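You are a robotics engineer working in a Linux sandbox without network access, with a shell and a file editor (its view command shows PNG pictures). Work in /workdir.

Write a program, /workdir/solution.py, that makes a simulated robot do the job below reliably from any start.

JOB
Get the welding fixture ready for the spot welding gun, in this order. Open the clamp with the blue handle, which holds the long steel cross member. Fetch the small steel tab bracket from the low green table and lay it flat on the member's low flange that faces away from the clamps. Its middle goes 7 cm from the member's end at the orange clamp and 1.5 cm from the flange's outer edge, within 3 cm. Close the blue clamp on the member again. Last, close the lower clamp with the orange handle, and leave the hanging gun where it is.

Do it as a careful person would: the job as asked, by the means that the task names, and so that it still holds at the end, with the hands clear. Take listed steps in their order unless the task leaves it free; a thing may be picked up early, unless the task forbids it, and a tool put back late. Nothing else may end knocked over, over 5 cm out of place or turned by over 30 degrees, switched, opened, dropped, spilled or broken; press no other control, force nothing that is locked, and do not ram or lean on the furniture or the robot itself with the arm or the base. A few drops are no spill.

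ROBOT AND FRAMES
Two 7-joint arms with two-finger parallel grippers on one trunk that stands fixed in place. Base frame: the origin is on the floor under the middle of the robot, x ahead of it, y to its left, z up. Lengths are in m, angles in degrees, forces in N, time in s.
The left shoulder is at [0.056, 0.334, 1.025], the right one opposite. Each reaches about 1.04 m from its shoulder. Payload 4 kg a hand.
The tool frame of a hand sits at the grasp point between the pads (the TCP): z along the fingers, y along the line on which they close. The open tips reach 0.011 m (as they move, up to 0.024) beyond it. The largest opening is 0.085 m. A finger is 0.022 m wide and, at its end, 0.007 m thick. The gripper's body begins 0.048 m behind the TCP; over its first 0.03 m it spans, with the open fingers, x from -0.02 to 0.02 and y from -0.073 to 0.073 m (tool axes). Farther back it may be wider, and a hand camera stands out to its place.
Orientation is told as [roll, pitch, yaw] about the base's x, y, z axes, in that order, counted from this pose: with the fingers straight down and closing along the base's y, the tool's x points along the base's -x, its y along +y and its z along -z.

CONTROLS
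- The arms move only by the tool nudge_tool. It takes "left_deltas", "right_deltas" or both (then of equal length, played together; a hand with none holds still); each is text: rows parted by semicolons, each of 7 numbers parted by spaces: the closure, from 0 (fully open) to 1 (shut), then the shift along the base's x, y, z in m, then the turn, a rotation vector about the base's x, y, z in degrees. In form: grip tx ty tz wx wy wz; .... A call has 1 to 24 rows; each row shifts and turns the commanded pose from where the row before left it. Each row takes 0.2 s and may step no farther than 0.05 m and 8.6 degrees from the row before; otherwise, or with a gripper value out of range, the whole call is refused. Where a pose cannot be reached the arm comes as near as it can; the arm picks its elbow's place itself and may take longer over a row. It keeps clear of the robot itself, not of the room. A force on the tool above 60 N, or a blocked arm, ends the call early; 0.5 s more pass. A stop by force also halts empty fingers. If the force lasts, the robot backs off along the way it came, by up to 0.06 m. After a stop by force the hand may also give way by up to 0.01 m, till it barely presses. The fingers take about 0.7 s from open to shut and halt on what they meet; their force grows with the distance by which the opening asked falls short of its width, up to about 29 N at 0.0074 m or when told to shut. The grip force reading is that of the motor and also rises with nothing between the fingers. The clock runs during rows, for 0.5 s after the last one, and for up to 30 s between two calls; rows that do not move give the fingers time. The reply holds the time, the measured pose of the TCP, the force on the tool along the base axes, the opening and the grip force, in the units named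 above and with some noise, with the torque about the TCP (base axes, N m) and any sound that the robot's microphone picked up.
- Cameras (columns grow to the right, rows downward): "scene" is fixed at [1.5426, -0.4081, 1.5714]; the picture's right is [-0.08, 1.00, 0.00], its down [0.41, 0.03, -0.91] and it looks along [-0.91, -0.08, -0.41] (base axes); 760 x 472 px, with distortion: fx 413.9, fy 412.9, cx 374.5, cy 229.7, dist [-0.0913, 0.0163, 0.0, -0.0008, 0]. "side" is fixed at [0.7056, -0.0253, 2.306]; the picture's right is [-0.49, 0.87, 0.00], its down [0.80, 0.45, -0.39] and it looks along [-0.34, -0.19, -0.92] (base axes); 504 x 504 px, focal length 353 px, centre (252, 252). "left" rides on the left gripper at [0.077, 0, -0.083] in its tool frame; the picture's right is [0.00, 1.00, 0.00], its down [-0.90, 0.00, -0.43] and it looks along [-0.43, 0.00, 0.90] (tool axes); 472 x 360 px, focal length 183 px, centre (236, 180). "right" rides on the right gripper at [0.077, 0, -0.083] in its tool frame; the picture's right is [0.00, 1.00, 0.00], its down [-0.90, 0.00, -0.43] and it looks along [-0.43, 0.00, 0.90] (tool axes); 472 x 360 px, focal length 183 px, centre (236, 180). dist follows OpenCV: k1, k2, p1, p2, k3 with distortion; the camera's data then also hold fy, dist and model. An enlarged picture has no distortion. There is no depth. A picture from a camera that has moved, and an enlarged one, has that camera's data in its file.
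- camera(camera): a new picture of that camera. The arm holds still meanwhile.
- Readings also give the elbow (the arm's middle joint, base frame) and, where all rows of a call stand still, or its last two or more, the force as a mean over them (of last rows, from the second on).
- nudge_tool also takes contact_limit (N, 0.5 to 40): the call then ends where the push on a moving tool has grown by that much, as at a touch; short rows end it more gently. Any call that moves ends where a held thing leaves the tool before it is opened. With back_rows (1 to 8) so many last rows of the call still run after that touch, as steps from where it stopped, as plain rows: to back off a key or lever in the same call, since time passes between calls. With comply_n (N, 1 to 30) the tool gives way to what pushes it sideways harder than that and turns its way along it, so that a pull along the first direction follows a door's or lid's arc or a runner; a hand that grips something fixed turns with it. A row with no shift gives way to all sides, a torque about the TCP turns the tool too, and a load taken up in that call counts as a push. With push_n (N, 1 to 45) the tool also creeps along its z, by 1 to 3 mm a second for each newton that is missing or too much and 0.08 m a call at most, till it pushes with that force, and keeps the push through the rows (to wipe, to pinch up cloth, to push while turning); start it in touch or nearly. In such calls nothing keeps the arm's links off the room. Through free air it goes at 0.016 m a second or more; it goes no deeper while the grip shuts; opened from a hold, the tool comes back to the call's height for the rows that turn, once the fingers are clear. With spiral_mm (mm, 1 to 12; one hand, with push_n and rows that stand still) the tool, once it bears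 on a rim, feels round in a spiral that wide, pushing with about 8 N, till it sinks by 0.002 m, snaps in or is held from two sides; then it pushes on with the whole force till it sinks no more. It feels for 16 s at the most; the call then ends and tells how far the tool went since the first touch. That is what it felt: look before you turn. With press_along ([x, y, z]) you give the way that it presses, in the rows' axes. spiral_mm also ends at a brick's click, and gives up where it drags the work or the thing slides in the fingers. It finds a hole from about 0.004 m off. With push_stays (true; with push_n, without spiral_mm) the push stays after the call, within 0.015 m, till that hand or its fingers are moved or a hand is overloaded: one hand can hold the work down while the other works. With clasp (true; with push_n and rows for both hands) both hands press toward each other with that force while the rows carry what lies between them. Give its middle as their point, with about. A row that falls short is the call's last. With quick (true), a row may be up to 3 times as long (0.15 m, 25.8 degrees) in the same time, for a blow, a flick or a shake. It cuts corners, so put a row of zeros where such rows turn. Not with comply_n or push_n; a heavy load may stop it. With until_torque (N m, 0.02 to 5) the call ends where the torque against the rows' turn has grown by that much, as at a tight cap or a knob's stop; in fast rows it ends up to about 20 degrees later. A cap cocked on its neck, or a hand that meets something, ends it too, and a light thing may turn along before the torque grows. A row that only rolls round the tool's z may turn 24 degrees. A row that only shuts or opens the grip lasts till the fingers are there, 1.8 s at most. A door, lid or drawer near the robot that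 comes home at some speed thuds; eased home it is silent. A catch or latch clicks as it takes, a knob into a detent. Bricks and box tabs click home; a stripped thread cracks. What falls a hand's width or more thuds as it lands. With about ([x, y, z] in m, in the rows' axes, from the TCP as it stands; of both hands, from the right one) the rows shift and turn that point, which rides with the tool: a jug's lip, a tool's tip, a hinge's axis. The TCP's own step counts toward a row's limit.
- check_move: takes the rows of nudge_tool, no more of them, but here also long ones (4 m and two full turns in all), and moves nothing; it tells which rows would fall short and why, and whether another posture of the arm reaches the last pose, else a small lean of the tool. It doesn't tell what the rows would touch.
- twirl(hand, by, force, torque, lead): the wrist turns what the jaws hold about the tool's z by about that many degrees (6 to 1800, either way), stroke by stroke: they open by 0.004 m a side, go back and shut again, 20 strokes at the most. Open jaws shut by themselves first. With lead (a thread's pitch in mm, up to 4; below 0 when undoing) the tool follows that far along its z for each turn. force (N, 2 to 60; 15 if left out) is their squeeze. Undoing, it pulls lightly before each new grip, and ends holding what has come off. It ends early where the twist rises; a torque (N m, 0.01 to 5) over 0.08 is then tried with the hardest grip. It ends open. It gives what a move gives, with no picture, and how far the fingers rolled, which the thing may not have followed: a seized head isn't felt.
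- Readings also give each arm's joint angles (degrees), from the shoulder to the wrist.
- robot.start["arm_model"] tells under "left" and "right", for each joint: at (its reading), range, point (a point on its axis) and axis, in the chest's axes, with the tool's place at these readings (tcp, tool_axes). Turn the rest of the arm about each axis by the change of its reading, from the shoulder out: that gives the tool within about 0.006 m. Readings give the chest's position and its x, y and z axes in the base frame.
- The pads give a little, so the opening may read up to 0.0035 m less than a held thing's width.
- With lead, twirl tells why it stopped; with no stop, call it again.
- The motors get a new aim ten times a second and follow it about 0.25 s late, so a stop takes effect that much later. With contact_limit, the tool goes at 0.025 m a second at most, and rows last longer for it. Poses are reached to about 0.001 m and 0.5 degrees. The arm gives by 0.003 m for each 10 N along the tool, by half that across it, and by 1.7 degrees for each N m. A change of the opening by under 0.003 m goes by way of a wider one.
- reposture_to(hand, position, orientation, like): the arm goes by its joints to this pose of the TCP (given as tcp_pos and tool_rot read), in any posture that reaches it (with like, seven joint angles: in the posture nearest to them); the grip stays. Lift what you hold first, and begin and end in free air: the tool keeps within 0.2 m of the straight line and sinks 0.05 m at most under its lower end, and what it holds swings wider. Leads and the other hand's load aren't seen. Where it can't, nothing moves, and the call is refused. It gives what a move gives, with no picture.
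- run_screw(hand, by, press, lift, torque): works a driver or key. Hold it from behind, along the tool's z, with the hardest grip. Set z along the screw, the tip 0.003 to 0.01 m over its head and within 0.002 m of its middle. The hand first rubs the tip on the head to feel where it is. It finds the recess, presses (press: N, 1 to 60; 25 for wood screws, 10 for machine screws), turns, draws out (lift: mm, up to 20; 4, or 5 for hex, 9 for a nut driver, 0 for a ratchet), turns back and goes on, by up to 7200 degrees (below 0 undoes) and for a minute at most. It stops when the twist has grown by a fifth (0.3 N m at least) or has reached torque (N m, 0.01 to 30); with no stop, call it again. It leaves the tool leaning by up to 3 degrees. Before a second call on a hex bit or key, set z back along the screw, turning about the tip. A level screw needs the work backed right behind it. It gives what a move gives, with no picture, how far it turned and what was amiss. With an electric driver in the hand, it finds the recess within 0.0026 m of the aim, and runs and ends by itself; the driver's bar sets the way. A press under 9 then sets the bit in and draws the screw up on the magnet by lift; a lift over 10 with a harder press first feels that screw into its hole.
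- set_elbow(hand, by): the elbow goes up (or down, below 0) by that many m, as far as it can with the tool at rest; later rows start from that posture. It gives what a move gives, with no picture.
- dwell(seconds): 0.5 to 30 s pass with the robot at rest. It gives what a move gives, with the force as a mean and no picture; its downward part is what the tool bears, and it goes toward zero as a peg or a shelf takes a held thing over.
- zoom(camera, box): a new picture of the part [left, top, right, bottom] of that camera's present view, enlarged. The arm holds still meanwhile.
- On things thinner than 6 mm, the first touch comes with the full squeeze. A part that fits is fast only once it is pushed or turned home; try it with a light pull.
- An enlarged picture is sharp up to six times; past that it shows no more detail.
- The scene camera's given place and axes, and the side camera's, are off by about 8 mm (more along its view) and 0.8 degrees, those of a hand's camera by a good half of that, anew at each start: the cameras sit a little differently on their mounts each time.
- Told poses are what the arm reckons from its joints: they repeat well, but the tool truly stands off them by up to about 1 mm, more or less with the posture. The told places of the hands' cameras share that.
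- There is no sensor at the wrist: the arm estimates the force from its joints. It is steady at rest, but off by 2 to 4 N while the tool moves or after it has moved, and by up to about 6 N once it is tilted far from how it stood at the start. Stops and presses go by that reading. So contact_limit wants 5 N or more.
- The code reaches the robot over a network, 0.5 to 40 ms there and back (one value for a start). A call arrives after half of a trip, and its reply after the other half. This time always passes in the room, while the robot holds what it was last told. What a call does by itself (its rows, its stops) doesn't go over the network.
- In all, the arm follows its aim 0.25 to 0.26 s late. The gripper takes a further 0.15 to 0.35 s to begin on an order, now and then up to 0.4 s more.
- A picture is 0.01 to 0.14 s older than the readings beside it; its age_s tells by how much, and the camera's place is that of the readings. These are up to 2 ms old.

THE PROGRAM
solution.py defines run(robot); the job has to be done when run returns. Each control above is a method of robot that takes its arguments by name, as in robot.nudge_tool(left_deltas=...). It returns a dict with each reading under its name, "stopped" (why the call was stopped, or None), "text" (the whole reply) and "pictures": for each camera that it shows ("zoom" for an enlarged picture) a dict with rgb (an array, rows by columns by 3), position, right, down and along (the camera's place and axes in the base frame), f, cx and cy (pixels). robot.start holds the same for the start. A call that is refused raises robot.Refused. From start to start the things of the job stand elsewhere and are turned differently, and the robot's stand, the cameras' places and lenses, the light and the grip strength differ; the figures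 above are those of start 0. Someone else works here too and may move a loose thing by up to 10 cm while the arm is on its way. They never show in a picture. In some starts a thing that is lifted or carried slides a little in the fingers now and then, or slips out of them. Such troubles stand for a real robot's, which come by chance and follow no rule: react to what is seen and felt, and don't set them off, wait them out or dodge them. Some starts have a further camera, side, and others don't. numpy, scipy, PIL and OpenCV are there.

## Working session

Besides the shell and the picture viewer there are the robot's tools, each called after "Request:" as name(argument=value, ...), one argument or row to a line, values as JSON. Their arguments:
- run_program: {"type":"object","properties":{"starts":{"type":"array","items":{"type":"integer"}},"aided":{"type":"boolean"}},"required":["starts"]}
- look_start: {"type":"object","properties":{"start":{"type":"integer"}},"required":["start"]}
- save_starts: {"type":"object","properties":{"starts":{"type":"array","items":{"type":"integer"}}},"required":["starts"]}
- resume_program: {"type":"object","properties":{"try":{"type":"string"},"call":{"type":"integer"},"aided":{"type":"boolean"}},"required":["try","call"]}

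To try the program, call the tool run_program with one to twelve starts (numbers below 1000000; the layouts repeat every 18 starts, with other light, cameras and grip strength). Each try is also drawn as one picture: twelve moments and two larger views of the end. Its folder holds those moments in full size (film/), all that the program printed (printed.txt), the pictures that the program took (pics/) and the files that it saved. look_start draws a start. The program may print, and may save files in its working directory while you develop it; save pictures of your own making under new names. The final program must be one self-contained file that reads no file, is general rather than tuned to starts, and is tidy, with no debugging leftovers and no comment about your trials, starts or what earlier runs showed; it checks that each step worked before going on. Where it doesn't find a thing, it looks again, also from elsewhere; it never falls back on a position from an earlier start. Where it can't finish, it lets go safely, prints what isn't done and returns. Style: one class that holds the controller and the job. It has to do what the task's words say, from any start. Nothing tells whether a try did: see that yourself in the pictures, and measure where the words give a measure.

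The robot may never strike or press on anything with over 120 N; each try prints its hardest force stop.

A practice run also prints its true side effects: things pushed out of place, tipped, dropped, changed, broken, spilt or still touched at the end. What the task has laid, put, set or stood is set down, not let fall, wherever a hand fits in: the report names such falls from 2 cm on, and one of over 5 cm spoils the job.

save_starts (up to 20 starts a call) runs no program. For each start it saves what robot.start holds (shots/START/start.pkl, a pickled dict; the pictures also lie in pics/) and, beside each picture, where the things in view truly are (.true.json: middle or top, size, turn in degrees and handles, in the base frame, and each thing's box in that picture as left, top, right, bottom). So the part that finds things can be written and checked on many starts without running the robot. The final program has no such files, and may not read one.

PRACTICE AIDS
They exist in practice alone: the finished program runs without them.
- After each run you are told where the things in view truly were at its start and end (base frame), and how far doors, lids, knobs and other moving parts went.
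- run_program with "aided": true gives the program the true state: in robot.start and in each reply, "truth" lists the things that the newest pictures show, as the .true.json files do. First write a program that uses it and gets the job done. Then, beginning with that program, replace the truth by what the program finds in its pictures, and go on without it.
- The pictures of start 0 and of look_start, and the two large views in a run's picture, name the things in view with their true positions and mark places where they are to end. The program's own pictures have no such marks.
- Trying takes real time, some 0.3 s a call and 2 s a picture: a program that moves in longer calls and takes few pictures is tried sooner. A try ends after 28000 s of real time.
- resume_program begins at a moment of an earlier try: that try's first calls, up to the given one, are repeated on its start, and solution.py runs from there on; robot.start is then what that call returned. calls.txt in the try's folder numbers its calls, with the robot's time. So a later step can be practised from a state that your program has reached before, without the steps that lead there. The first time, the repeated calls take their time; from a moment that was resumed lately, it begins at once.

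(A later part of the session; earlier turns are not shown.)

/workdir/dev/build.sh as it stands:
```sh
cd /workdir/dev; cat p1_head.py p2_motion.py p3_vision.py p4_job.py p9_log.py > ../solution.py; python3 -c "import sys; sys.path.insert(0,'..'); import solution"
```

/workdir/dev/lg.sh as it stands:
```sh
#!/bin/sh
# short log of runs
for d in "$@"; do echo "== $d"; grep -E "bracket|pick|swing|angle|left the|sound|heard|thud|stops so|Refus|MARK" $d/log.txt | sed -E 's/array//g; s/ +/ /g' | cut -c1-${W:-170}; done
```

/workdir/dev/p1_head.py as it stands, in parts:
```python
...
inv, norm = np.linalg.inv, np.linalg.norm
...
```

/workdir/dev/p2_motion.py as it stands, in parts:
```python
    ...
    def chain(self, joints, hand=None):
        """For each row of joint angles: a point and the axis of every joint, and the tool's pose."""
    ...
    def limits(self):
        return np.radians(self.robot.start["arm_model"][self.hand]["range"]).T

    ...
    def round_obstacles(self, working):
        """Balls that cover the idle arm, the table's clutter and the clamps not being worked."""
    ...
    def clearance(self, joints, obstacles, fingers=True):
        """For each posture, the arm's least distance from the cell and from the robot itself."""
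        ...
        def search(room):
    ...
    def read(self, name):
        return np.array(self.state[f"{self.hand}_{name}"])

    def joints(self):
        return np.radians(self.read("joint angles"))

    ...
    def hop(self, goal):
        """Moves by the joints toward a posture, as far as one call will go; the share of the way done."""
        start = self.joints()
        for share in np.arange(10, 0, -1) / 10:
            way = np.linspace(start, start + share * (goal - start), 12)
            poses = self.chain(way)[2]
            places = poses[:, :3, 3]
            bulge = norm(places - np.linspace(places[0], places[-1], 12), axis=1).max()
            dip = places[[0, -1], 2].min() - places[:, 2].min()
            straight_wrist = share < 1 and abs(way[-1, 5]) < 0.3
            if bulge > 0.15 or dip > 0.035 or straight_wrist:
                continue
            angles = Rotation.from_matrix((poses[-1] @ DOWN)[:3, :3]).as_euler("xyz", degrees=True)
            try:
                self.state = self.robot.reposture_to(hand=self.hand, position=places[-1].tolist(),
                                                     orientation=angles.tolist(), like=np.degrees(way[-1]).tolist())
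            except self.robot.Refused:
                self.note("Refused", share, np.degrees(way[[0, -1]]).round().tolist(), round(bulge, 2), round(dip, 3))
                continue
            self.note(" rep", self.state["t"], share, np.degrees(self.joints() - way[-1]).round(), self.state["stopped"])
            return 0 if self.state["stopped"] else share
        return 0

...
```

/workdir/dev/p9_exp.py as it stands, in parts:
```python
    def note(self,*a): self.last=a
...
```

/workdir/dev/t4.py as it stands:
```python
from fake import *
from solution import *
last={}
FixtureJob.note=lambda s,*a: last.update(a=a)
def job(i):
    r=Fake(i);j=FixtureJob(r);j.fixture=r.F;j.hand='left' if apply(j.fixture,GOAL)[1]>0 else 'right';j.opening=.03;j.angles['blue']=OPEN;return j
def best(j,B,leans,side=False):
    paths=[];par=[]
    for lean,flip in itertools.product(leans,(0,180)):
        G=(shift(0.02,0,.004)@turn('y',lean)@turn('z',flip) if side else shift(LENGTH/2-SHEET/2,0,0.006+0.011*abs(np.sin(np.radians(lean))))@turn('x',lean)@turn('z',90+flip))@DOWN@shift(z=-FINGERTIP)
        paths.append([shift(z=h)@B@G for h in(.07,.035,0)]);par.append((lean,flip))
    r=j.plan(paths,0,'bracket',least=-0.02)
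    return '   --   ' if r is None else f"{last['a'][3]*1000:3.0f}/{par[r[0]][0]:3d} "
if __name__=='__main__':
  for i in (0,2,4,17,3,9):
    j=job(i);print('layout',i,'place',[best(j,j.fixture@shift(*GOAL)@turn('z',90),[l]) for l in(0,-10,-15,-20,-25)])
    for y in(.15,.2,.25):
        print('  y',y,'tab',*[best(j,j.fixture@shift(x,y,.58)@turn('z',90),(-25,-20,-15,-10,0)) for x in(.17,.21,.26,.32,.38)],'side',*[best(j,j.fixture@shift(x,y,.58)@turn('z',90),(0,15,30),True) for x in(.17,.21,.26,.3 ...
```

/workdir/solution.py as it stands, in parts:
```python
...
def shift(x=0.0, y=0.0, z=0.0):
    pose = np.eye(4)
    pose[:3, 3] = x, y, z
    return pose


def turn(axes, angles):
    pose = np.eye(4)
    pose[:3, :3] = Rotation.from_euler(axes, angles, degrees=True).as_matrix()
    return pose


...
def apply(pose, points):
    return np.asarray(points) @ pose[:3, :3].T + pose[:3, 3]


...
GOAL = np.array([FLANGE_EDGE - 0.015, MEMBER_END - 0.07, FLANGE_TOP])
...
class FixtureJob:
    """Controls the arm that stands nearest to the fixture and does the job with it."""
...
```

Request:
run_program(
  starts=[1,8,9,11,12,17],
  aided=true,
)

```text
start 1: the program ran to its end; ended at 186 s after 80 calls; force stops 0; side effects: none; picture: runs/014_start1/film.png
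truly, at the start (base frame, m): blue clamp handle middle [0.451, -0.65, 1.278], turned to -0.0 degrees (shut 0.0, open 88.0); steel tab bracket middle [0.787, -0.459, 0.591], turned 90.0 degrees; weld spot on the fixture's member top [0.638, -0.522, 1.068], turned 90.0 degrees; orange clamp handle middle [0.463, -0.307, 0.88], turned to 88.0 degrees (shut 0.0, open 88.0); rack roller middle [0.625, 0.584, 0.43], turned to 0.0 degrees (shut 0.0, open 360.0); rack roller middle [0.625, 0.485, 0.421], turned to 0.0 degrees (shut 0.0, open 360.0); rack roller middle [0.625, 0.684, 0.439], turned to 0.0 degrees (shut 0.0, open 360.0); blue clamp arm middle [0.539, -0.65, 1.185], turned to -0.2 degrees (shut -3.0, open 91.0); rack roller middle [0.625, 0.385, 0.412], turned to 0.0 degrees (shut 0.0, open 360.0); steel cross member middle [0.58, -0.61, 1.084], turned 90.0 degrees; rack roller middle [0.625, 0.783, 0.447], turned to 0.0 degrees (shut 0.0, open 360.0); orange clamp arm middle [0.463, -0.388, 0.936], turned to 88.0 degrees (shut -3.0, open 91.0); rack roller middle [0.625, 0.285, 0.404], turned to 0.0 degrees (shut 0.0, open 360.0)
truly, at the end (base frame, m): blue clamp handle middle [0.451, -0.65, 1.278], turned to -0.0 degrees (shut 0.0, open 88.0); steel tab bracket middle [0.639, -0.522, 1.078], turned 89.0 degrees; weld spot on the fixture's member top [0.638, -0.522, 1.068], turned 90.0 degrees; orange clamp handle middle [0.463, -0.386, 0.954], turned to -0.0 degrees (shut 0.0, open 88.0); rack roller middle [0.625, 0.584, 0.43], turned to 0.0 degrees (shut 0.0, open 360.0); rack roller middle [0.625, 0.485, 0.421], turned to 0.0 degrees (shut 0.0, open 360.0); rack roller middle [0.625, 0.684, 0.439], turned to 0.0 degrees (shut 0.0, open 360.0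); blue clamp arm middle [0.539, -0.65, 1.185], turned to -0.2 degrees (shut -3.0, open 91.0); rack roller middle [0.625, 0.385, 0.412], turned to 0.0 degrees (shut 0.0, open 360.0); steel cross member middle [0.58, -0.61, 1.084], turned 90.0 degrees; rack roller middle [0.625, 0.783, 0.447], turned to 0.0 degrees (shut 0.0, open 360.0); orange clamp arm middle [0.463, -0.445, 0.875], turned to -0.6 degrees (shut -3.0, open 91.0); rack roller middle [0.625, 0.285, 0.404], turned to 0.0 degrees (shut 0.0, open 360.0)
truly, parts that move: blue clamp handle turns from 0 (shut) to 88 (open) degrees: -0 at the start, -0 to 88 on the way, -0 at the end; orange clamp handle turns from 0 (shut) to 88 (open) degrees: 88 at the start, -0 to 88 on the way, -0 at the end; rack roller turns from 0 (shut) to 360 (open) degrees: 0 at the start, 0 to 0 on the way, 0 at the end; rack roller turns from 0 (shut) to 360 (open) degrees: 0 at the start, 0 to 0 on the way, 0 at the end; rack roller turns from 0 (shut) to 360 (open) degrees: 0 at the start, 0 to 0 on the way, 0 at the end; blue clamp arm turns from -3 (shut) to 91 (open) degrees: -0.2 at the start, -0.2 to 88 on the way, -0.2 at the end; rack roller turns from 0 (shut) to 360 (open) degrees: 0 at the start, 0 to 0 on the way, 0 at the end; rack roller turns from 0 (shut) to 360 (open) degrees: 0 at the start, 0 to 0 on the way, 0 at the end

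start 8: the program ran to its end; ended at 182 s after 68 calls; force stops 0; side effects: none; picture: runs/014_start8/film.png
truly, at the start (base frame, m): blue clamp handle middle [0.451, -0.75, 1.278], turned to -0.0 degrees (shut 0.0, open 88.0); steel tab bracket middle [0.721, -0.55, 0.591], turned 90.0 degrees; weld spot on the fixture's member top [0.638, -0.622, 1.068], turned 90.0 degrees; orange clamp handle middle [0.463, -0.407, 0.88], turned to 88.0 degrees (shut 0.0, open 88.0); rack roller middle [0.625, 0.573, 0.882], turned to 0.0 degrees (shut 0.0, open 360.0); rack roller middle [0.625, 0.67, 0.903], turned to 0.0 degrees (shut 0.0, open 360.0); rack roller middle [0.625, 0.475, 0.861], turned to -2.0 degrees (shut 0.0, open 360.0); blue clamp arm middle [0.539, -0.75, 1.185], turned to -0.2 degrees (shut -3.0, open 91.0); orange clamp arm middle [0.463, -0.488, 0.936], turned to 88.0 degrees (shut -3.0, open 91.0); rack roller middle [0.625, 0.768, 0.924], turned to 0.0 degrees (shut 0.0, open 360.0); steel cross member middle [0.58, -0.71, 1.084], turned 90.0 degrees; rack roller middle [0.625, 0.377, 0.841], turned to -1.9 degrees (shut 0.0, open 360.0)
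truly, at the end (base frame, m): blue clamp handle middle [0.451, -0.75, 1.278], turned to -0.0 degrees (shut 0.0, open 88.0); steel tab bracket middle [0.641, -0.622, 1.078], turned 91.0 degrees; weld spot on the fixture's member top [0.638, -0.622, 1.068], turned 90.0 degrees; orange clamp handle middle [0.463, -0.486, 0.954], turned to 0.0 degrees (shut 0.0, open 88.0); rack roller middle [0.625, 0.573, 0.882], turned to 0.0 degrees (shut 0.0, open 360.0); rack roller middle [0.625, 0.67, 0.903], turned to 0.0 degrees (shut 0.0, open 360.0); rack roller middle [0.625, 0.475, 0.861], turned to -2.0 degrees (shut 0.0, open 360.0); blue clamp arm middle [0.539, -0.75, 1.185], turned to -0.2 degrees (shut -3.0, open 91.0); orange clamp arm middle [0.463, -0.545, 0.875], turned to -0.6 degrees (shut -3.0, open 91.0); rack roller middle [0.625, 0.768, 0.924], turned to 0.0 degrees (shut 0.0, open 360.0); steel cross member middle [0.58, -0.71, 1.084], turned 90.0 degrees; rack roller middle [0.625, 0.377, 0.841], turned to -1.9 degrees (shut 0.0, open 360.0)
truly, parts that move: blue clamp handle turns from 0 (shut) to 88 (open) degrees: -0 at the start, -0 to 88 on the way, -0 at the end; orange clamp handle turns from 0 (shut) to 88 (open) degrees: 88 at the start, -0 to 88 on the way, 0 at the end; rack roller turns from 0 (shut) to 360 (open) degrees: 0 at the start, 0 to 0 on the way, 0 at the end; rack roller turns from 0 (shut) to 360 (open) degrees: 0 at the start, 0 to 0 on the way, 0 at the end; rack roller turns from 0 (shut) to 360 (open) degrees: -2 at the start, -2 to -2 on the way, -2 at the end; blue clamp arm turns from -3 (shut) to 91 (open) degrees: -0.2 at the start, -0.2 to 88 on the way, -0.2 at the end; orange clamp arm turns from -3 (shut) to 91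 (open) degrees: 88 at the start, -0.6 to 88 on the way, -0.6 at the end; rack roller turns from 0 (shut) to 360 (open) degrees: 0 at the start, 0 to 0 on the way, 0 at the end

start 9: the program ran to its end; ended at 207 s after 78 calls; force stops 0; side effects: none; picture: runs/014_start9/film.png
truly, at the start (base frame, m): blue clamp handle middle [0.5, 0.601, 1.278], turned to -0.0 degrees (shut 0.0, open 88.0); steel tab bracket middle [0.291, 0.827, 0.591], turned -180.0 degrees; weld spot on the fixture's member top [0.372, 0.788, 1.068], turned -180.0 degrees; orange clamp handle middle [0.157, 0.613, 0.88], turned to 88.0 degrees (shut 0.0, open 88.0); orange clamp arm middle [0.238, 0.613, 0.936], turned to 88.0 degrees (shut -3.0, open 91.0); steel cross member middle [0.46, 0.73, 1.084], turned 180.0 degrees; blue clamp arm middle [0.5, 0.689, 1.185], turned to -0.2 degrees (shut -3.0, open 91.0)
truly, at the end (base frame, m): blue clamp handle middle [0.5, 0.601, 1.278], turned to -0.0 degrees (shut 0.0, open 88.0); steel tab bracket middle [0.371, 0.789, 1.078], turned -179.0 degrees; weld spot on the fixture's member top [0.372, 0.788, 1.068], turned -180.0 degrees; orange clamp handle middle [0.236, 0.613, 0.954], turned to -0.0 degrees (shut 0.0, open 88.0); orange clamp arm middle [0.295, 0.613, 0.875], turned to -0.6 degrees (shut -3.0, open 91.0); steel cross member middle [0.46, 0.73, 1.084], turned 180.0 degrees; blue clamp arm middle [0.5, 0.689, 1.185], turned to -0.2 degrees (shut -3.0, open 91.0)
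truly, parts that move: blue clamp handle turns from 0 (shut) to 88 (open) degrees: -0 at the start, -0 to 87.4 on the way, -0 at the end; orange clamp handle turns from 0 (shut) to 88 (open) degrees: 88 at the start, -0 to 88 on the way, -0 at the end; orange clamp arm turns from -3 (shut) to 91 (open) degrees: 88 at the start, -0.6 to 88 on the way, -0.6 at the end; blue clamp arm turns from -3 (shut) to 91 (open) degrees: -0.2 at the start, -0.2 to 87 on the way, -0.2 at the end; rack roller turns from 0 (shut) to 360 (open) degrees: -1.7 at the start, -1.7 to -1.7 on the way, -1.7 at the end

start 11: the program ran to its end; ended at 177 s after 73 calls; force stops 0; side effects: none; picture: runs/014_start11/film.png
truly, at the start (base frame, m): blue clamp handle middle [0.451, -0.65, 1.278], turned to -0.0 degrees (shut 0.0, open 88.0); steel tab bracket middle [0.742, -0.439, 0.591], turned 90.0 degrees; weld spot on the fixture's member top [0.638, -0.522, 1.068], turned 90.0 degrees; orange clamp handle middle [0.463, -0.307, 0.88], turned to 88.0 degrees (shut 0.0, open 88.0); orange clamp arm middle [0.463, -0.388, 0.936], turned to 88.0 degrees (shut -3.0, open 91.0); steel cross member middle [0.58, -0.61, 1.084], turned 90.0 degrees; rack roller middle [0.625, 0.584, 0.43], turned to 0.0 degrees (shut 0.0, open 360.0); rack roller middle [0.625, 0.485, 0.421], turned to 0.0 degrees (shut 0.0, open 360.0); blue clamp arm middle [0.539, -0.65, 1.185], turned to -0.2 degrees (shut -3.0, open 91.0); rack roller middle [0.625, 0.684, 0.439], turned to 0.0 degrees (shut 0.0, open 360.0); rack roller middle [0.625, 0.385, 0.412], turned to 0.0 degrees (shut 0.0, open 360.0); rack roller middle [0.625, 0.783, 0.447], turned to 0.0 degrees (shut 0.0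, open 360.0); rack roller middle [0.625, 0.285, 0.404], turned to 0.0 degrees (shut 0.0, open 360.0)
truly, at the end (base frame, m): blue clamp handle middle [0.451, -0.65, 1.278], turned to -0.0 degrees (shut 0.0, open 88.0); steel tab bracket middle [0.64, -0.521, 1.078], turned 91.0 degrees; weld spot on the fixture's member top [0.638, -0.522, 1.068], turned 90.0 degrees; orange clamp handle middle [0.463, -0.386, 0.954], turned to -0.0 degrees (shut 0.0, open 88.0); orange clamp arm middle [0.463, -0.445, 0.875], turned to -0.6 degrees (shut -3.0, open 91.0); steel cross member middle [0.58, -0.61, 1.084], turned 90.0 degrees; rack roller middle [0.625, 0.584, 0.43], turned to 0.0 degrees (shut 0.0, open 360.0); rack roller middle [0.625, 0.485, 0.421], turned to 0.0 degrees (shut 0.0, open 360.0); blue clamp arm middle [0.539, -0.65, 1.185], turned to -0.2 degrees (shut -3.0, open 91.0); rack roller middle [0.625, 0.684, 0.439], turned to 0.0 degrees (shut 0.0, open 360.0); rack roller middle [0.625, 0.385, 0.412], turned to 0.0 degrees (shut 0.0, open 360.0); rack roller middle [0.625, 0.783, 0.447], turned to 0.0 degrees (shut 0.0, open 360.0); rack roller middle [0.625, 0.285, 0.404], turned to 0.0 degrees (shut 0.0, open 360.0)
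truly, parts that move: blue clamp handle turns from 0 (shut) to 88 (open) degrees: -0 at the start, -0 to 88 on the way, -0 at the end; orange clamp handle turns from 0 (shut) to 88 (open) degrees: 88 at the start, -0 to 88 on the way, -0 at the end; orange clamp arm turns from -3 (shut) to 91 (open) degrees: 88 at the start, -0.6 to 88 on the way, -0.6 at the end; rack roller turns from 0 (shut) to 360 (open) degrees: 0 at the start, 0 to 0 on the way, 0 at the end; rack roller turns from 0 (shut) to 360 (open) degrees: 0 at the start, 0 to 0 on the way, 0 at the end; blue clamp arm turns from -3 (shut) to 91 (open) degrees: -0.2 at the start, -0.2 to 88 on the way, -0.2 at the end; rack roller turns from 0 (shut) to 360 (open) degrees: 0 at the start, 0 to 0 on the way, 0 at the end; rack roller turns from 0 (shut) to 360 (open) degrees: 0 at the start, 0 to 0 on the way, 0 at the end

start 12: the program ran to its end; ended at 4 s after 4 calls; force stops 0; side effects: none; picture: runs/014_start12/film.png
truly, at the start (base frame, m): blue clamp handle middle [0.637, 0.142, 1.278], turned to -0.0 degrees (shut 0.0, open 88.0); steel tab bracket middle [0.661, 0.47, 0.591], turned 135.0 degrees; weld spot on the fixture's member top [0.679, 0.365, 1.068], turned 135.0 degrees; orange clamp handle middle [0.403, 0.393, 0.88], turned to 88.0 degrees (shut 0.0, open 88.0); orange clamp arm middle [0.46, 0.336, 0.936], turned to 88.0 degrees (shut -3.0, open 91.0); steel cross member middle [0.7, 0.262, 1.084], turned 135.0 degrees; blue clamp arm middle [0.699, 0.204, 1.185], turned to -0.2 degrees (shut -3.0, open 91.0)
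truly, at the end (base frame, m): blue clamp handle middle [0.637, 0.142, 1.278], turned to -0.0 degrees (shut 0.0, open 88.0); steel tab bracket middle [0.661, 0.47, 0.591], turned 135.0 degrees; weld spot on the fixture's member top [0.679, 0.365, 1.068], turned 135.0 degrees; orange clamp handle middle [0.403, 0.393, 0.88], turned to 88.0 degrees (shut 0.0, open 88.0); blue clamp arm middle [0.699, 0.204, 1.185], turned to -0.2 degrees (shut -3.0, open 91.0); steel cross member middle [0.7, 0.262, 1.084], turned 135.0 degrees
truly, parts that move: blue clamp handle turns from 0 (shut) to 88 (open) degrees: -0 at the start, -0 to -0 on the way, -0 at the end; orange clamp handle turns from 0 (shut) to 88 (open) degrees: 88 at the start, 88 to 88 on the way, 88 at the end; orange clamp arm turns from -3 (shut) to 91 (open) degrees: 88 at the start, 88 to 88 on the way, 88 at the end; blue clamp arm turns from -3 (shut) to 91 (open) degrees: -0.2 at the start, -0.2 to -0.2 on the way, -0.2 at the end
Not done: the arm finds no clear way

start 17: the program ran to its end; ended at 68 s after 33 calls; force stops 0; side effects: none; picture: runs/014_start17/film.png
truly, at the start (base frame, m): blue clamp handle middle [0.451, -0.45, 1.278], turned to -0.0 degrees (shut 0.0, open 88.0); steel tab bracket middle [0.66, -0.232, 0.591], turned 90.0 degrees; weld spot on the fixture's member top [0.638, -0.322, 1.068], turned 90.0 degrees; orange clamp handle middle [0.463, -0.107, 0.88], turned to 88.0 degrees (shut 0.0, open 88.0); rack roller middle [0.625, 0.286, 0.757], turned to -1.7 degrees (shut 0.0, open 360.0); rack roller middle [0.625, 0.384, 0.778], turned to -1.8 degrees (shut 0.0, open 360.0); large blue tote middle [0.665, 0.517, 0.918], turned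 82.0 degrees; blue clamp arm middle [0.539, -0.45, 1.185], turned to -0.2 degrees (shut -3.0, open 91.0); black crate middle [0.68, 0.456, 1.454], turned 68.0 degrees; rack roller middle [0.625, 0.481, 0.799], turned to -1.8 degrees (shut 0.0, open 360.0)
truly, at the end (base frame, m): blue clamp handle middle [0.451, -0.45, 1.278], turned to -0.0 degrees (shut 0.0, open 88.0); steel tab bracket middle [0.66, -0.232, 0.591], turned 90.0 degrees; weld spot on the fixture's member top [0.638, -0.322, 1.068], turned 90.0 degrees; orange clamp handle middle [0.463, -0.107, 0.88], turned to 88.0 degrees (shut 0.0, open 88.0); blue clamp arm middle [0.539, -0.45, 1.185], turned to -0.2 degrees (shut -3.0, open 91.0); steel cross member middle [0.58, -0.41, 1.084], turned 90.0 degrees; rack roller middle [0.625, 0.286, 0.757], turned to -1.7 degrees (shut 0.0, open 360.0); rack roller middle [0.625, 0.384, 0.778], turned to -1.8 degrees (shut 0.0, open 360.0); large blue tote middle [0.665, 0.517, 0.918], turned 82.0 degrees; black crate middle [0.68, 0.456, 1.454], turned 68.0 degrees; rack roller middle [0.625, 0.481, 0.799], turned to -1.8 degrees (shut 0.0, open 360.0); orange clamp arm middle [0.463, -0.188, 0.936], turned to 88.0 degrees (shut -3.0, open 91.0)
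truly, parts that move: blue clamp handle turns from 0 (shut) to 88 (open) degrees: -0 at the start, -0 to -0 on the way, -0 at the end; orange clamp handle turns from 0 (shut) to 88 (open) degrees: 88 at the start, 88 to 88 on the way, 88 at the end; rack roller turns from 0 (shut) to 360 (open) degrees: -1.7 at the start, -1.7 to -1.7 on the way, -1.7 at the end; rack roller turns from 0 (shut) to 360 (open) degrees: -1.8 at the start, -1.8 to -1.8 on the way, -1.8 at the end; blue clamp arm turns from -3 (shut) to 91 (open) degrees: -0.2 at the start, -0.2 to -0.2 on the way, -0.2 at the end; rack roller turns from 0 (shut) to 360 (open) degrees: -1.8 at the start, -1.8 to -1.8 on the way, -1.8 at the end; orange clamp arm turns from -3 (shut) to 91 (open) degrees: 88 at the start, 88 to 88 on the way, 88 at the end
Not done: the blue handle stays at 0 degrees
```

```bash
cd /workdir/runs; cut -c1-150 014_start12/log.txt; echo; cut -c1-130 014_start17/log.txt | grep -v " rep "; W=190 ../dev/lg.sh 014_start1 014_start8 014_start9 014_start11 | grep -v -E "angle|swing"; grep -h "travel off" 014*/log.txt | awk '{print $4}' | sort -n | tail -n 4
```

```text
1 view scene 1.44 0.0213 ERR [ 3.   2.  -0.2] -0.03 mount [-0.  -0.9 -0.3 -0.8 -0.2  0.8]
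2 view side 1.45 0.0118 ERR [2.7 1.  0.9] 0.06 mount [-0.3  1.8  4.7  0.3 -0.1  0.1]
2 plan 255 gap 0.045 slack 0.35 [100.   1.  87.  52.  13.  96. 119.]
3  rep 4.0 1.0 [-5. -0. -6. -0.  1.  0. -1.] None
3 travel off 0.004
4 view left 1.41 0.0071 ERR [ 0.  -1.3  2.4] -0.17 mount [ 1.7 -0.9  1.9 -0.3  0.3  0.1]
4 plan 243 gap 0.045 slack 0.35 [-153.   43.  149.  114.   30.   73. -121.]

1 view scene 1.46 0.0214 ERR [-15.2  14.9   0.1] -1.03 mount [-0.   0.3  0.1  0.   0.2 -0.6]
2 view side 1.49 0.0123 ERR [-5.7  1.7  0.6] -0.36 mount [ 3.7 -1.2  3.2  0.   0.6  0. ]
2 plan 47 gap 0.045 slack 0.35 [  6. -52. -22. 114.  20.  70.  17.]
4 travel off 0.005
5 view right 1.37 0.0072 ERR [-2.8  0.6 -2.8] -0.3 mount [ 3.1  0.  -3.7 -0.   0.3 -0.1]
5 plan 110 gap 0.045 slack 0.1 [ 39.   6.  -0.  46.  36. 112. 166.]
6 travel off 0.002
7 view right 1.39 0.0038 ERR [ 0.2 -0.5 -0.4] -0.4 mount [ 5.6 -3.9 -3.2 -0.3  0.2  0.1]
7 plan 78 gap 0.045 slack 0.35 [-23. -44. -13.  88.  -3.  89.  51.]
8 travel off 0.01
9 view right 1.48 0.0028 ERR [ 1. -1. -1.] -0.47 mount [ 5.2 -4.1 -1.7 -0.2  0.2  0.2]
10  nudge 28.2 [-0.2289  0.1464  1.3355] F [ 0.6  0.5 -0.5] w 0.0605 0.1 gap [0.045] []
10 plan 85 gap 0.045 slack 0.3 [-126.  -68.  -38.   64.  -24.   90.  -32.]
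15 travel off 0.236
16 angle blue right 0.0 0.88 TRUE -0.0
17  nudge 50.1 [0.     0.0724 1.3572] F [ 2.9 -0.5  3.5] w 0.0605 0.1 gap [0.069] []
17 plan 77 gap 0.045 slack 0.19 [-123.  -66.  -42.   64.  -19.   89.  -35.]
20 travel off 0.182
21 angle blue right 0.0 0.88 TRUE -0.0
22  nudge 55.8 [-0.0003  0.0726  1.3572] F [ 2.7 -0.3  2.6] w 0.0605 0.0 gap [0.095] []
22 plan 63 gap 0.045 slack 0.34 [-121.  -63.  -49.   64.  -12.   88.  -40.]
24 travel off 0.138
25 angle blue right 0.0 0.88 TRUE -0.0
26  nudge 60.1 [0.0005 0.0721 1.3575] F [ 1.6 -0.5  2.6] w 0.0605 0.0 gap [0.099] []
26 plan 68 gap 0.045 slack 0.35 [-115.  -54.  -67.   64.    8.   87.  -54.]
28 travel off 0.125
29 angle blue right 0.0 0.88 TRUE -0.0
30  nudge 65.3 [-0.0001  0.0727  1.357 ] F [ 3.5 -1.3  2.1] w 0.0605 0.0 gap [0.071] []
30 plan 65 gap 0.041 slack 0.35 [-111.  -64.  -64.   77.   11.   74.  -59.]
32 travel off 0.184
33 angle blue right 0.0 0.88 TRUE -0.0
== 014_start1
24 bracket (([0.336, 0.194, 0.591]), 90.6, 0.0) [0.22, 0.23, 0.25, 0.28, 0.3, 0.43, 0.43, 0.6] ERR [-0.7 0.5 -0.2] 90.0 0 AT [0.337 0.193 0.591]
24 pick (False, -15, 0, 10, 0) 0 [0.19 0.13 1.07]
30 bracket (([0.337, 0.194, 0.59 ]), 89.6, 0.3) near 0.58 ERR [ 0.7 0.2 -0.9] 90.0 0 AT [0.337 0.193 0.591]
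36 bracket (([0.277, 0.184, 1.074]), 90.0, 5.6) in hand 0.77 [0.0003, -0.0005, -0.0079, 1.9729, 1.9576, 0.4084] ERR [ 0.4 1.3 -3.8] 89.0 3 AT [0.277 0.183 1.078]
38 bracket (([0.19 , 0.131, 1.109]), 89.2, 3.1) in hand 0.63 [0.0003, -0.0, 0.0014, -2.3242, -1.8175, -0.4386] ERR [ 0.5 1.2 -2.8] 89.0 3 AT [0.189 0.13 1.112]
43 bracket (([0.19 , 0.128, 1.079]), 88.3, 0.1) near 0.51 ERR [ 1. -0.2 0.5] 89.0 0 AT [0.189 0.129 1.078]
45 Refused 0.4 [[8.0, 39.0, 70.0, 47.0, 131.0, -100.0, -143.0], [2.0, 25.0, 28.0, 80.0, 40.0, -102.0, -106.0]] 0.14 0.0
46 Refused 0.3 [[8.0, 39.0, 70.0, 47.0, 131.0, -100.0, -143.0], [4.0, 29.0, 39.0, 72.0, 63.0, -101.0, -116.0]] 0.09 0.0
48 Refused 0.5 [[3.0, 31.0, 45.0, 64.0, 88.0, -99.0, -125.0], [-2.0, 18.0, 5.0, 97.0, -4.0, -102.0, -88.0]] 0.12 0.0
49 Refused 0.4 [[3.0, 31.0, 45.0, 64.0, 88.0, -99.0, -125.0], [-1.0, 21.0, 13.0, 90.0, 14.0, -101.0, -95.0]] 0.08 0.0
50 Refused 0.3 [[3.0, 31.0, 45.0, 64.0, 88.0, -99.0, -125.0], [0.0, 23.0, 21.0, 84.0, 33.0, -101.0, -103.0]] 0.05 0.0
76 Refused 0.7 [[-4.0, -4.0, -8.0, 60.0, -156.0, -94.0, 26.0], [-28.0, -1.0, 15.0, 72.0, -81.0, -17.0, -25.0]] 0.1 0.0
77 Refused 0.6 [[-4.0, -4.0, -8.0, 60.0, -156.0, -94.0, 26.0], [-25.0, -1.0, 12.0, 71.0, -92.0, -28.0, -18.0]] 0.08 0.0
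== 014_start8
23 bracket (([0.269, 0.2 , 0.591]), 90.6, 0.1) [0.1, 0.12, 0.17, 0.2, 0.23, 0.24, 0.27, 0.66] ERR [ 0.4 -1. -2.7] 90.0 0 AT [0.269 0.201 0.594]
23 pick (False, -15, 180, 20, 0) 0 [0.19 0.13 1.07]
26 bracket (([0.269, 0.201, 0.59 ]), 90.4, 0.5) near 0.59 ERR [ 0. -0.5 -3.4] 90.0 0 AT [0.269 0.201 0.594]
32 bracket (([0.272, 0.186, 1.078]), 88.8, 7.1) in hand 0.74 [0.0003, -0.0021, -0.0045, -0.54, 1.2432, -1.234] ERR [ 2.3 -0.4 -7. ] 90.0 6 AT [0.27 0.186 1.085]
34 bracket (([0.189, 0.13 , 1.111]), 89.1, 1.1) in hand 0.73 [0.0003, 0.001, 0.0016, 0.8443, 0.3748, -0.3591] ERR [ 1.4 1. -4.7] 91.0 2 AT [0.187 0.129 1.116]
39 bracket (([0.19 , 0.13 , 1.079]), 86.3, 0.1) near 0.53 ERR [ 0.8 1.6 -1.9] 91.0 0 AT [0.189 0.129 1.081]
== 014_start9
26 bracket (([0.227, 0.21 , 0.591]), 179.8, 0.1) [0.11, 0.13, 0.18, 0.18, 0.2, 0.26, 0.3, 0.65] ERR [-2.3 1.3 0.6] -180.0 0 AT [0.225 0.208 0.59 ]
26 pick (False, 15, 180, 0, 0) 0 [0.19 0.13 1.07]
29 bracket (([0.225, 0.209, 0.59 ]), 179.9, 0.3) near 0.68 ERR [-1.2 -0.2 -0.3] -180.0 0 AT [0.225 0.208 0.59 ]
36 bracket (([0.299, 0.165, 0.591]), 109.7, 0.0) [0.09, 0.12, 0.12, 0.19, 0.22, 0.26, 0.35, 0.66] ERR [-2.4 0.8 0.6] 110.0 0 AT [0.299 0.162 0.59 ]
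36 pick (False, -15, 0, 0, 0) 0 [0.19 0.13 1.07]
39 bracket (([0.3 , 0.164, 0.591]), 110.0, 0.1) near 0.64 ERR [-1.5 1.7 0.3] 110.0 0 AT [0.299 0.162 0.59 ]
45 bracket (([0.266, 0.183, 1.071]), 158.9, 15.1) in hand 0.7 [0.0009, 0.0013, -0.0097, 15.396, 0.5029, 0.2422] ERR [-1.5 0.2 -5.8] 159.0 7 AT [0.266 0.181 1.076]
47 bracket (([0.192, 0.13 , 1.11 ]), 179.6, 2.7) in hand 0.64 [0.0007, -0.0006, 0.0007, 2.412, 0.3458, 0.1935] ERR [-1.5 2.8 -4.5] 180.0 8 AT [0.189 0.129 1.114]
52 bracket (([0.189, 0.131, 1.078]), -179.1, 0.1) near 0.54 ERR [-2.7 1.5 1.2] -179.0 0 AT [0.188 0.128 1.077]
== 014_start11
27 bracket (([0.292, 0.211, 0.591]), 90.6, 0.0) [0.16, 0.21, 0.22, 0.27, 0.3, 0.39, 0.43, 0.66] ERR [ 1.8 -0.9 -1.8] 90.0 0 AT [0.29 0.212 0.593]
27 pick (False, -15, 180, 20, 0) 0 [0.19 0.13 1.07]
30 bracket (([0.291, 0.212, 0.59 ]), 90.1, 0.4) near 0.58 ERR [ 1.5 0.1 -2.4] 90.0 0 AT [0.29 0.212 0.593]
36 bracket (([0.272, 0.186, 1.078]), 88.5, 7.1) in hand 0.72 [0.0003, -0.0008, -0.004, -0.66, 1.2594, -1.1692] ERR [ 2.5 0.9 -5.5] 90.0 6 AT [0.27 0.186 1.084]
38 bracket (([0.19, 0.13, 1.11]), 89.5, 0.5) in hand 0.76 [0.0002, 0.0011, 0.0005, 0.6217, 0.2307, -0.3591] ERR [ 1.7 1.3 -4.6] 91.0 2 AT [0.188 0.129 1.115]
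43 bracket (([0.188, 0.133, 1.08 ]), 91.1, 0.1) near 0.66 ERR [-0.5 3.5 -0.1] 91.0 0 AT [0.188 0.129 1.08 ]
68 Refused 0.7 [[33.0, -27.0, 6.0, 75.0, -142.0, -94.0, 6.0], [-13.0, -3.0, -38.0, 83.0, -63.0, -20.0, 52.0]] 0.13 0.0
69 Refused 0.6 [[33.0, -27.0, 6.0, 75.0, -142.0, -94.0, 6.0], [-7.0, -7.0, -32.0, 82.0, -74.0, -31.0, 45.0]] 0.1 0.0
70 Refused 0.5 [[33.0, -27.0, 6.0, 75.0, -142.0, -94.0, 6.0], [-0.0, -10.0, -25.0, 81.0, -85.0, -41.0, 39.0]] 0.07 0.0
0.155
0.182
0.184
0.236
```

```bash
cd /workdir/runs; sed -n '/^10 plan/,$p' 014_start17/log.txt | grep -E " rep |plan"| cut -c1-130; sed -n '/^29 br/,/^36 br/p' 014_start9/log.txt | cut -c1-330; echo; cat 0[01]*/log.txt | python3 -c "
import sys,re
prev=''
for l in sys.stdin:
    if ' plan ' in l: prev=l.split('slack')[1].strip()
    if ' rep ' in l:
        v=[float(x) for x in re.search(r'\[(.*)\]',l).group(1).split()]
        if max(map(abs,v))>9: print(prev,l.strip()[:70])
" | grep -v -E "\[-1[12]"
```

```text
10 plan 85 gap 0.045 slack 0.3 [-126.  -68.  -38.   64.  -24.   90.  -32.]
11  rep 35.1 1.0 [ 4. -0.  4.  0. -0.  0.  0.] None
12  rep 38.3 1.0 [ 5.  1.  2.  0.  3. -0. -3.] None
13  rep 46.0 1.0 [ 11.  39. -88.  -1.  79.  16. -54.] None
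14  rep 47.6 0.9 [  8.  30. -60.  -1.  55.   8. -41.] None
15  rep 48.5 1.0 [ 12.  31. -63.  -1.  62.   5. -44.] None
17 plan 77 gap 0.045 slack 0.19 [-123.  -66.  -42.   64.  -19.   89.  -35.]
18  rep 52.1 1.0 [-1.  2. -5. -0.  4.  2. -3.] None
19  rep 53.1 1.0 [  4.  20. -40.  -0.  37.   3. -27.] None
20  rep 54.2 1.0 [ 11.  23. -45.  -1.  47.   2. -34.] None
22 plan 63 gap 0.045 slack 0.34 [-121.  -63.  -49.   64.  -12.   88.  -40.]
23  rep 57.6 1.0 [  2.   8. -16.   0.  15.   3. -11.] None
24  rep 58.5 1.0 [  9.  18. -34.  -0.  35.   2. -26.] None
26 plan 68 gap 0.045 slack 0.35 [-115.  -54.  -67.   64.    8.   87.  -54.]
27  rep 62.7 1.0 [ -2.  16. -32.   0.  28.  10. -19.] None
28  rep 63.7 1.0 [  1.  17. -34.  -0.  31.   9. -21.] None
30 plan 65 gap 0.041 slack 0.35 [-111.  -64.  -64.   77.   11.   74.  -59.]
31  rep 67.2 1.0 [ -2.  14. -25.  -0.  21.  10. -16.] None
32  rep 68.3 1.0 [  2.  25. -41.   0.  40.  17. -30.] None
29 bracket (array([0.225, 0.209, 0.59 ]), 179.9, 0.3) near 0.68 ERR [-1.2 -0.2 -0.3] -180.0 0 AT [0.225 0.208 0.59 ]
30  nudge 82.3 [0.2402 0.2428 0.6396] F [-0.9 -0.9 -0.1] w 0.0224 0.2 gap [0.032] []
31  nudge 85.0 [0.2306 0.2424 0.6099] F [-0.8 -0.6  0.2] w 0.0224 0.1 gap [0.029] []
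32  nudge 86.7 [0.2307 0.2425 0.6099] F [-0.7 -1.3 -0.6] w 0.0 21.2 gap [0.031] []
33  nudge 88.4 [0.2307 0.2425 0.61  ] F [-0.6 -1.4 -0.8] w 0.0221 0.0 gap [0.031] []
34  nudge 89.7 [0.2472 0.2427 0.6681] F [-1.1 -1.7 -0.5] w 0.0221 0.0 gap [0.035] []
34 plan 652 gap 0.045 slack 0.35 [-88.  55.  11.  75. -36.  59. 120.]
35  rep 92.8 1.0 [-1.  0. -2. -0.  2. -0. -1.] None
35 travel off 0.007
36 bracket (array([0.299, 0.165, 0.591]), 109.7, 0.0) [0.09, 0.12, 0.12, 0.19, 0.22, 0.26, 0.35, 0.66] ERR [-2.4  0.8  0.6] 110.0 0 AT [0.299 0.162 0.59 ]

0.35 [ 38. -66.  22. 108.  50.  79.  41.] 7  rep 16.0 [-23.  11.  14.   0. -24. -19.  26.] None
0.35 [142. -71. 110.  70.  87.  82.  61.] 19  rep 49.9 [-17.  39.  49.   0. -72.  43.  52.] None
0.24 [-53.   9.  -3. 125. -34.  55. 118.] 82  rep 168.1 [12. -0. 12.  0.  0. -0. -0.] None
0.24 [-53.   9.  -3. 125. -34.  55. 118.] 83  rep 169.3 [12. -0. 12.  0.  0. -0. -0.] None
0.35 [ 2. 48. -7. 81. 42. 43. 54.] 21  rep 60.3 [-18.  18.  16.   0. -48.  -8.  49.] None
0.35 [ 38. -66.  22. 108.  50.  79.  41.] 7  rep 15.7 [-23.  11.  14.   0. -24. -19.  26.] None
0.35 [ 38. -66.  22. 108.  49.  79.  41.] 7  rep 16.2 [-23.  11.  14.   0. -24. -19.  26.] None
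0.35 [ 37. -66.  24. 109.  49.  76.  42.] 7  rep 14.8 1.0 [-22.  10.  12.   0. -22. -17.  24.] None
0.26 [ 160.  -69.  127.   71. -103.  -73.   47.] 19  rep 45.7 1.0 [ -0.   0.   0.  -0.  25.   0. -25.] None
0.13 [132.  -6. 144. 138. -77. -85. -50.] 43  rep 103.7 1.0 [ -9.  -1. -10.   0.  -0.  -2.   0.] None
0.3 [ 66.   9.  29. 127.  83.  87. -47.] 54  rep 133.1 1.0 [12. -0. 13.  0. -1. -0.  0.] None
```

```bash
cd /workdir/dev; cat > t11.py <<'E'
from t4 import *
import glob,re
rows=[]
J={}
for f in sorted(glob.glob('../runs/0*/log.txt')):
    i=int(re.search(r'start(\d+)',f).group(1))%18
    if i not in J: J[i]=job(i)
    j=J[i]; goal=None; off=None
    L=open(f).read().split('\n')
    for k,l in enumerate(L):
        if ' plan ' in l: goal=np.array(re.search(r'\[(.*)\]',l).group(1).split(),float)
        if ' rep ' in l and ' rep ' not in L[k+1] and 'Refused' not in L[k+1] and goal is not None and L[k+1]:
            off=np.array(re.search(r'\[(.*?)\]',l).group(1).split(),float); rows.append((i,j,goal,off)); goal=None
def feat(j,q):
    p,a,t=j.chain(np.radians(q)[None]); s,e,w=p[0,1],p[0,3],p[0,5]
    u=(w-s)/norm(w-s); v=e-s-((e-s)@u)*u; up=np.array([0,0,1.])-u[2]*u
    return np.degrees(np.arctan2(np.cross(up,v)@u,up@v)),e,w,t[0,:3,3]
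out=[]
for i,j,g,o in rows:
    sw,e,w,t=feat(j,g); sw2,e2,_,_=feat(j,g+o)
    out.append((abs(sw),f"{i:2d} {j.hand[0]} sw {sw:5.0f}->{sw2:5.0f} e {e.round(2)} ->{e2.round(2)} wz {w[2]:.2f} tz {t[2]:.2f} {g.astype(int)}",abs(sw-sw2)))
print(len(out))
for a,s,d in sorted(out):
    if a>42 or d>5: print(s)
E
python3 t11.py
```

```text
147
 8 r sw    27->   32 e [ 0.43 -0.47  1.18] ->[ 0.42 -0.49  1.17] wz 0.94 tz 0.66 [157 -69 152  81 -99 -40 -49]
 4 r sw   -43->  -39 e [ 0.21 -0.05  1.3 ] ->[ 0.22 -0.07  1.31] wz 1.23 tz 0.95 [ 63  48  60  78 -13  80  81]
 1 r sw    47->   47 e [-0.11 -0.48  1.38] ->[-0.12 -0.47  1.38] wz 1.53 tz 1.31 [  39  -33   12   93 -141  -89  -22]
 3 l sw    48->   48 e [-0.15  0.44  1.38] ->[-0.15  0.44  1.38] wz 1.47 tz 1.31 [ 26 -33 -18 103  38  76  63]
 3 l sw    48->   48 e [-0.15  0.44  1.38] ->[-0.15  0.44  1.38] wz 1.47 tz 1.31 [ 26 -33 -18 103  38  76  63]
 8 r sw    48->   52 e [ 0.43 -0.45  1.18] ->[ 0.44 -0.46  1.17] wz 1.05 tz 0.77 [ 160  -69  127   71 -103  -73   47]
 2 r sw   -49->  -46 e [ 0.46 -0.23  1.09] ->[ 0.46 -0.24  1.09] wz 0.96 tz 0.66 [ 15  81  51  52 -54  49  26]
 1 r sw   -56->  -57 e [ 0.45 -0.19  1.09] ->[ 0.45 -0.19  1.09] wz 0.96 tz 0.67 [  21   80   58   65  113  -49 -141]
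 0 r sw    64->   64 e [ 0.38 -0.56  1.17] ->[ 0.38 -0.56  1.17] wz 1.11 tz 0.83 [142 -71 110  70  87  82  61]
 4 r sw   -68->  -68 e [-0.21 -0.39  1.34] ->[-0.21 -0.39  1.34] wz 1.41 tz 1.24 [ 12 -41 -21 116  36  75  -3]
 4 r sw    71->   69 e [-0.19 -0.47  1.33] ->[-0.19 -0.46  1.34] wz 1.39 tz 1.35 [ 27 -44  56 107 -23  31  58]
 0 r sw    78->   78 e [-0.28 -0.39  1.26] ->[-0.28 -0.39  1.26] wz 1.21 tz 1.20 [  8 -57  64 140   7 -12 134]
11 r sw    79->   79 e [-0.15 -0.19  1.36] ->[-0.16 -0.2   1.36] wz 1.53 tz 1.32 [-35 -37  19  92 -15  84  73]
 4 r sw    80->   78 e [ 0.01 -0.55  1.38] ->[ 0.01 -0.54  1.38] wz 1.61 tz 1.39 [ 75 -33  61  54  32  90  10]
 5 r sw   -82->  -82 e [-0.22 -0.43  1.32] ->[-0.22 -0.42  1.32] wz 1.40 tz 1.25 [ 18 -45 -23 116  41  90 -12]
 0 r sw    84->   82 e [-0.08 -0.58  1.33] ->[-0.07 -0.58  1.34] wz 1.52 tz 1.37 [ 60 -44  69  57  19  78  33]
 4 r sw    86->   87 e [-0.27 -0.43  1.26] ->[-0.28 -0.44  1.25] wz 1.32 tz 1.22 [ 16 -57  56 117  -5  42  52]
11 r sw   -88->  -88 e [-0.17 -0.53  1.32] ->[-0.17 -0.53  1.32] wz 1.41 tz 1.24 [ 41 -46 -17 117  45  97 -14]
17 r sw   -91->  -53 e [ 0.2  -0.01  1.27] ->[ 0.15 -0.09  1.36] wz 1.43 tz 1.35 [-115  -54  -67   64    8   87  -54]
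17 r sw   -97->  -49 e [0.19 0.03 1.2 ] ->[ 0.14 -0.07  1.35] wz 1.35 tz 1.34 [-111  -64  -64   77   11   74  -59]
 4 r sw    98->   98 e [-0.17 -0.44  1.36] ->[-0.17 -0.44  1.36] wz 1.55 tz 1.33 [ 25 -38  10  90  29  86  37]
 2 r sw  -101-> -101 e [-0.22 -0.36  1.34] ->[-0.22 -0.36  1.34] wz 1.53 tz 1.32 [  6 -41 -15  93  26  94  -2]
17 r sw  -106-> -106 e [-0.27 -0.37  1.28] ->[-0.27 -0.38  1.28] wz 1.41 tz 1.25 [  6 -52 -22 114  20  70  17]
 1 r sw  -108-> -108 e [-0.22 -0.36  1.34] ->[-0.22 -0.36  1.34] wz 1.53 tz 1.32 [  5 -42 -14  93  26  94   0]
 1 r sw  -108-> -108 e [-0.22 -0.36  1.34] ->[-0.22 -0.36  1.34] wz 1.53 tz 1.32 [  5 -42 -14  93  26  94   0]
17 r sw  -114->  -71 e [ 0.25 -0.    1.21] ->[ 0.16 -0.05  1.32] wz 1.44 tz 1.35 [-121  -63  -49   64  -12   88  -40]
 6 r sw  -115-> -115 e [-0.22 -0.35  1.34] ->[-0.22 -0.35  1.34] wz 1.54 tz 1.33 [  2 -41 -11  90  25  94  25]
 5 r sw   122->  121 e [-0.21 -0.49  1.3 ] ->[-0.21 -0.49  1.3 ] wz 1.54 tz 1.32 [ 30 -49  24  86  35  91  33]
17 r sw  -124->  -67 e [ 0.26 -0.    1.19] ->[ 0.16 -0.06  1.33] wz 1.44 tz 1.36 [-123  -66  -42   64  -19   89  -35]
17 r sw  -126-> -124 e [-0.21 -0.22  1.33] ->[-0.22 -0.23  1.33] wz 1.55 tz 1.33 [-23 -44 -13  88  -3  89  51]
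17 r sw  -129->  -53 e [ 0.28 -0.01  1.18] ->[ 0.15 -0.09  1.36] wz 1.43 tz 1.36 [-126  -68  -38   64  -24   90  -32]
 7 l sw   130->  130 e [-0.3   0.23  1.23] ->[-0.3   0.23  1.23] wz 1.40 tz 1.27 [-16 -61 -19 113 -16  61 -84]
 4 r sw   133->  133 e [-0.21 -0.37  1.35] ->[-0.21 -0.37  1.35] wz 1.52 tz 1.32 [  8 -40   3  96  22  79  18]
 8 r sw   133->  103 e [-0.24 -0.57  1.2 ] ->[-0.27 -0.43  1.26] wz 1.41 tz 1.24 [ 37 -66  24 109  49  76  42]
 0 r sw   137->  102 e [-0.24 -0.57  1.2 ] ->[-0.27 -0.42  1.27] wz 1.41 tz 1.25 [ 38 -66  22 108  50  79  41]
 0 r sw   137->  102 e [-0.24 -0.57  1.2 ] ->[-0.27 -0.42  1.27] wz 1.41 tz 1.25 [ 38 -66  22 108  50  79  41]
 0 r sw   137->  102 e [-0.24 -0.57  1.2 ] ->[-0.27 -0.42  1.27] wz 1.41 tz 1.25 [ 38 -66  22 108  49  79  41]
 3 l sw  -139-> -139 e [-0.19  0.32  1.36] ->[-0.19  0.32  1.36] wz 1.55 tz 1.34 [ -3 -37   2  89 -12  84 -45]
 3 l sw  -139-> -139 e [-0.19  0.32  1.36] ->[-0.19  0.32  1.36] wz 1.55 tz 1.34 [ -3 -37   2  89 -12  84 -45]
 1 r sw   146->  146 e [-0.19 -0.5   1.32] ->[-0.19 -0.49  1.32] wz 1.55 tz 1.33 [ 33 -46  10  88  37  97  36]
 1 r sw   146->  146 e [-0.19 -0.5   1.32] ->[-0.19 -0.49  1.32] wz 1.55 tz 1.33 [ 33 -46  10  88  36  97  37]
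 6 r sw   147->  147 e [-0.27 -0.48  1.24] ->[-0.27 -0.48  1.24] wz 1.41 tz 1.25 [ 24 -60  12 115  37  71  36]
 9 l sw  -152-> -148 e [-0.22  0.22  1.32] ->[-0.22  0.22  1.32] wz 1.55 tz 1.33 [-22 -45   8  87   7  93 -59]
 9 l sw  -152-> -148 e [-0.22  0.22  1.32] ->[-0.22  0.22  1.32] wz 1.55 tz 1.33 [-22 -45   8  87   7  93 -59]
 2 r sw   158->  155 e [-0.24 -0.55  1.22] ->[-0.24 -0.54  1.22] wz 1.41 tz 1.24 [ 35 -62   9 116  45  78  26]
 8 r sw   160->  160 e [-0.23 -0.38  1.33] ->[-0.23 -0.37  1.33] wz 1.53 tz 1.32 [  8 -44   4  95  28  87  14]
 0 r sw   164->  164 e [-0.23 -0.38  1.32] ->[-0.23 -0.38  1.32] wz 1.53 tz 1.32 [  8 -45   4  94  29  89  14]
 0 r sw   164->  164 e [-0.23 -0.38  1.32] ->[-0.23 -0.38  1.32] wz 1.53 tz 1.32 [  8 -45   4  94  29  89  14]
 9 l sw  -166-> -169 e [-0.21  0.2   1.32] ->[-0.21  0.21  1.32] wz 1.59 tz 1.40 [-27 -45   6  76  15  97 115]
 9 l sw  -166-> -169 e [-0.21  0.2   1.32] ->[-0.21  0.21  1.32] wz 1.59 tz 1.40 [-27 -45   6  76  15  98 115]
 7 l sw   168->  168 e [-0.16  0.21  1.36] ->[-0.17  0.22  1.36] wz 1.55 tz 1.33 [-29 -37   1  89 -28  92 -27]
 0 r sw   169->  169 e [-0.23 -0.38  1.32] ->[-0.23 -0.38  1.32] wz 1.53 tz 1.32 [  8 -45   3  94  29  89  14]
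 7 l sw   173->  173 e [-0.21  0.39  1.34] ->[-0.21  0.4   1.34] wz 1.57 tz 1.38 [ 12 -41   0  84  11  87  91]
```

```bash
cd /workdir/dev; python3 - <<'E'
s=open('p2_motion.py').read()
s=s.replace('''                self.note("Refused", share, np.degrees(way[[0, -1]]).round().tolist(), round(bulge, 2), round(dip, 3))
''','''                self.note("HOP", self.hand, np.degrees(way[[0, -1]]).round(1).tolist())
''')
s=s.replace('''            self.note(" rep",''','''            self.note("HOP", self.hand, np.degrees([*way[[0, -1]], self.joints()]).round(1).tolist())
            self.note(" rep",''')
open('p2_motion.py','w').write(s)
E
sh build.sh; cp ../solution.py /tmp/sol_ok.py; cat >> ../solution.py <<'E'
def work(self):
    b = self.robot.T['blue clamp handle']; self.fixture = shift(*b['pivot'][:2]) @ turn('z', np.degrees(np.arctan2(b['axis'][1], b['axis'][0])) + 90)
    self.hand = "left" if apply(self.fixture, GOAL)[1] > 0 else "right"
    low, high = self.limits(); obs = self.round_obstacles(None); home = self.joints()*[0,0,0,1,0,0,0]
    for k in range(40000):
        if self.robot.n > 260: break
        q = self.joints(); g = np.clip(q + 0.12*(home-q) + self.random.normal(0, 0.5, 7), low + .1, high - .1)
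        c = self.clearance(np.linspace(q, g, 20), obs)
        if c.min() > min(0.06, c[0]-.003) and c[-1] > 0.06: self.hop(g)
FixtureJob.work = work
E
```

```text
(no output)
```

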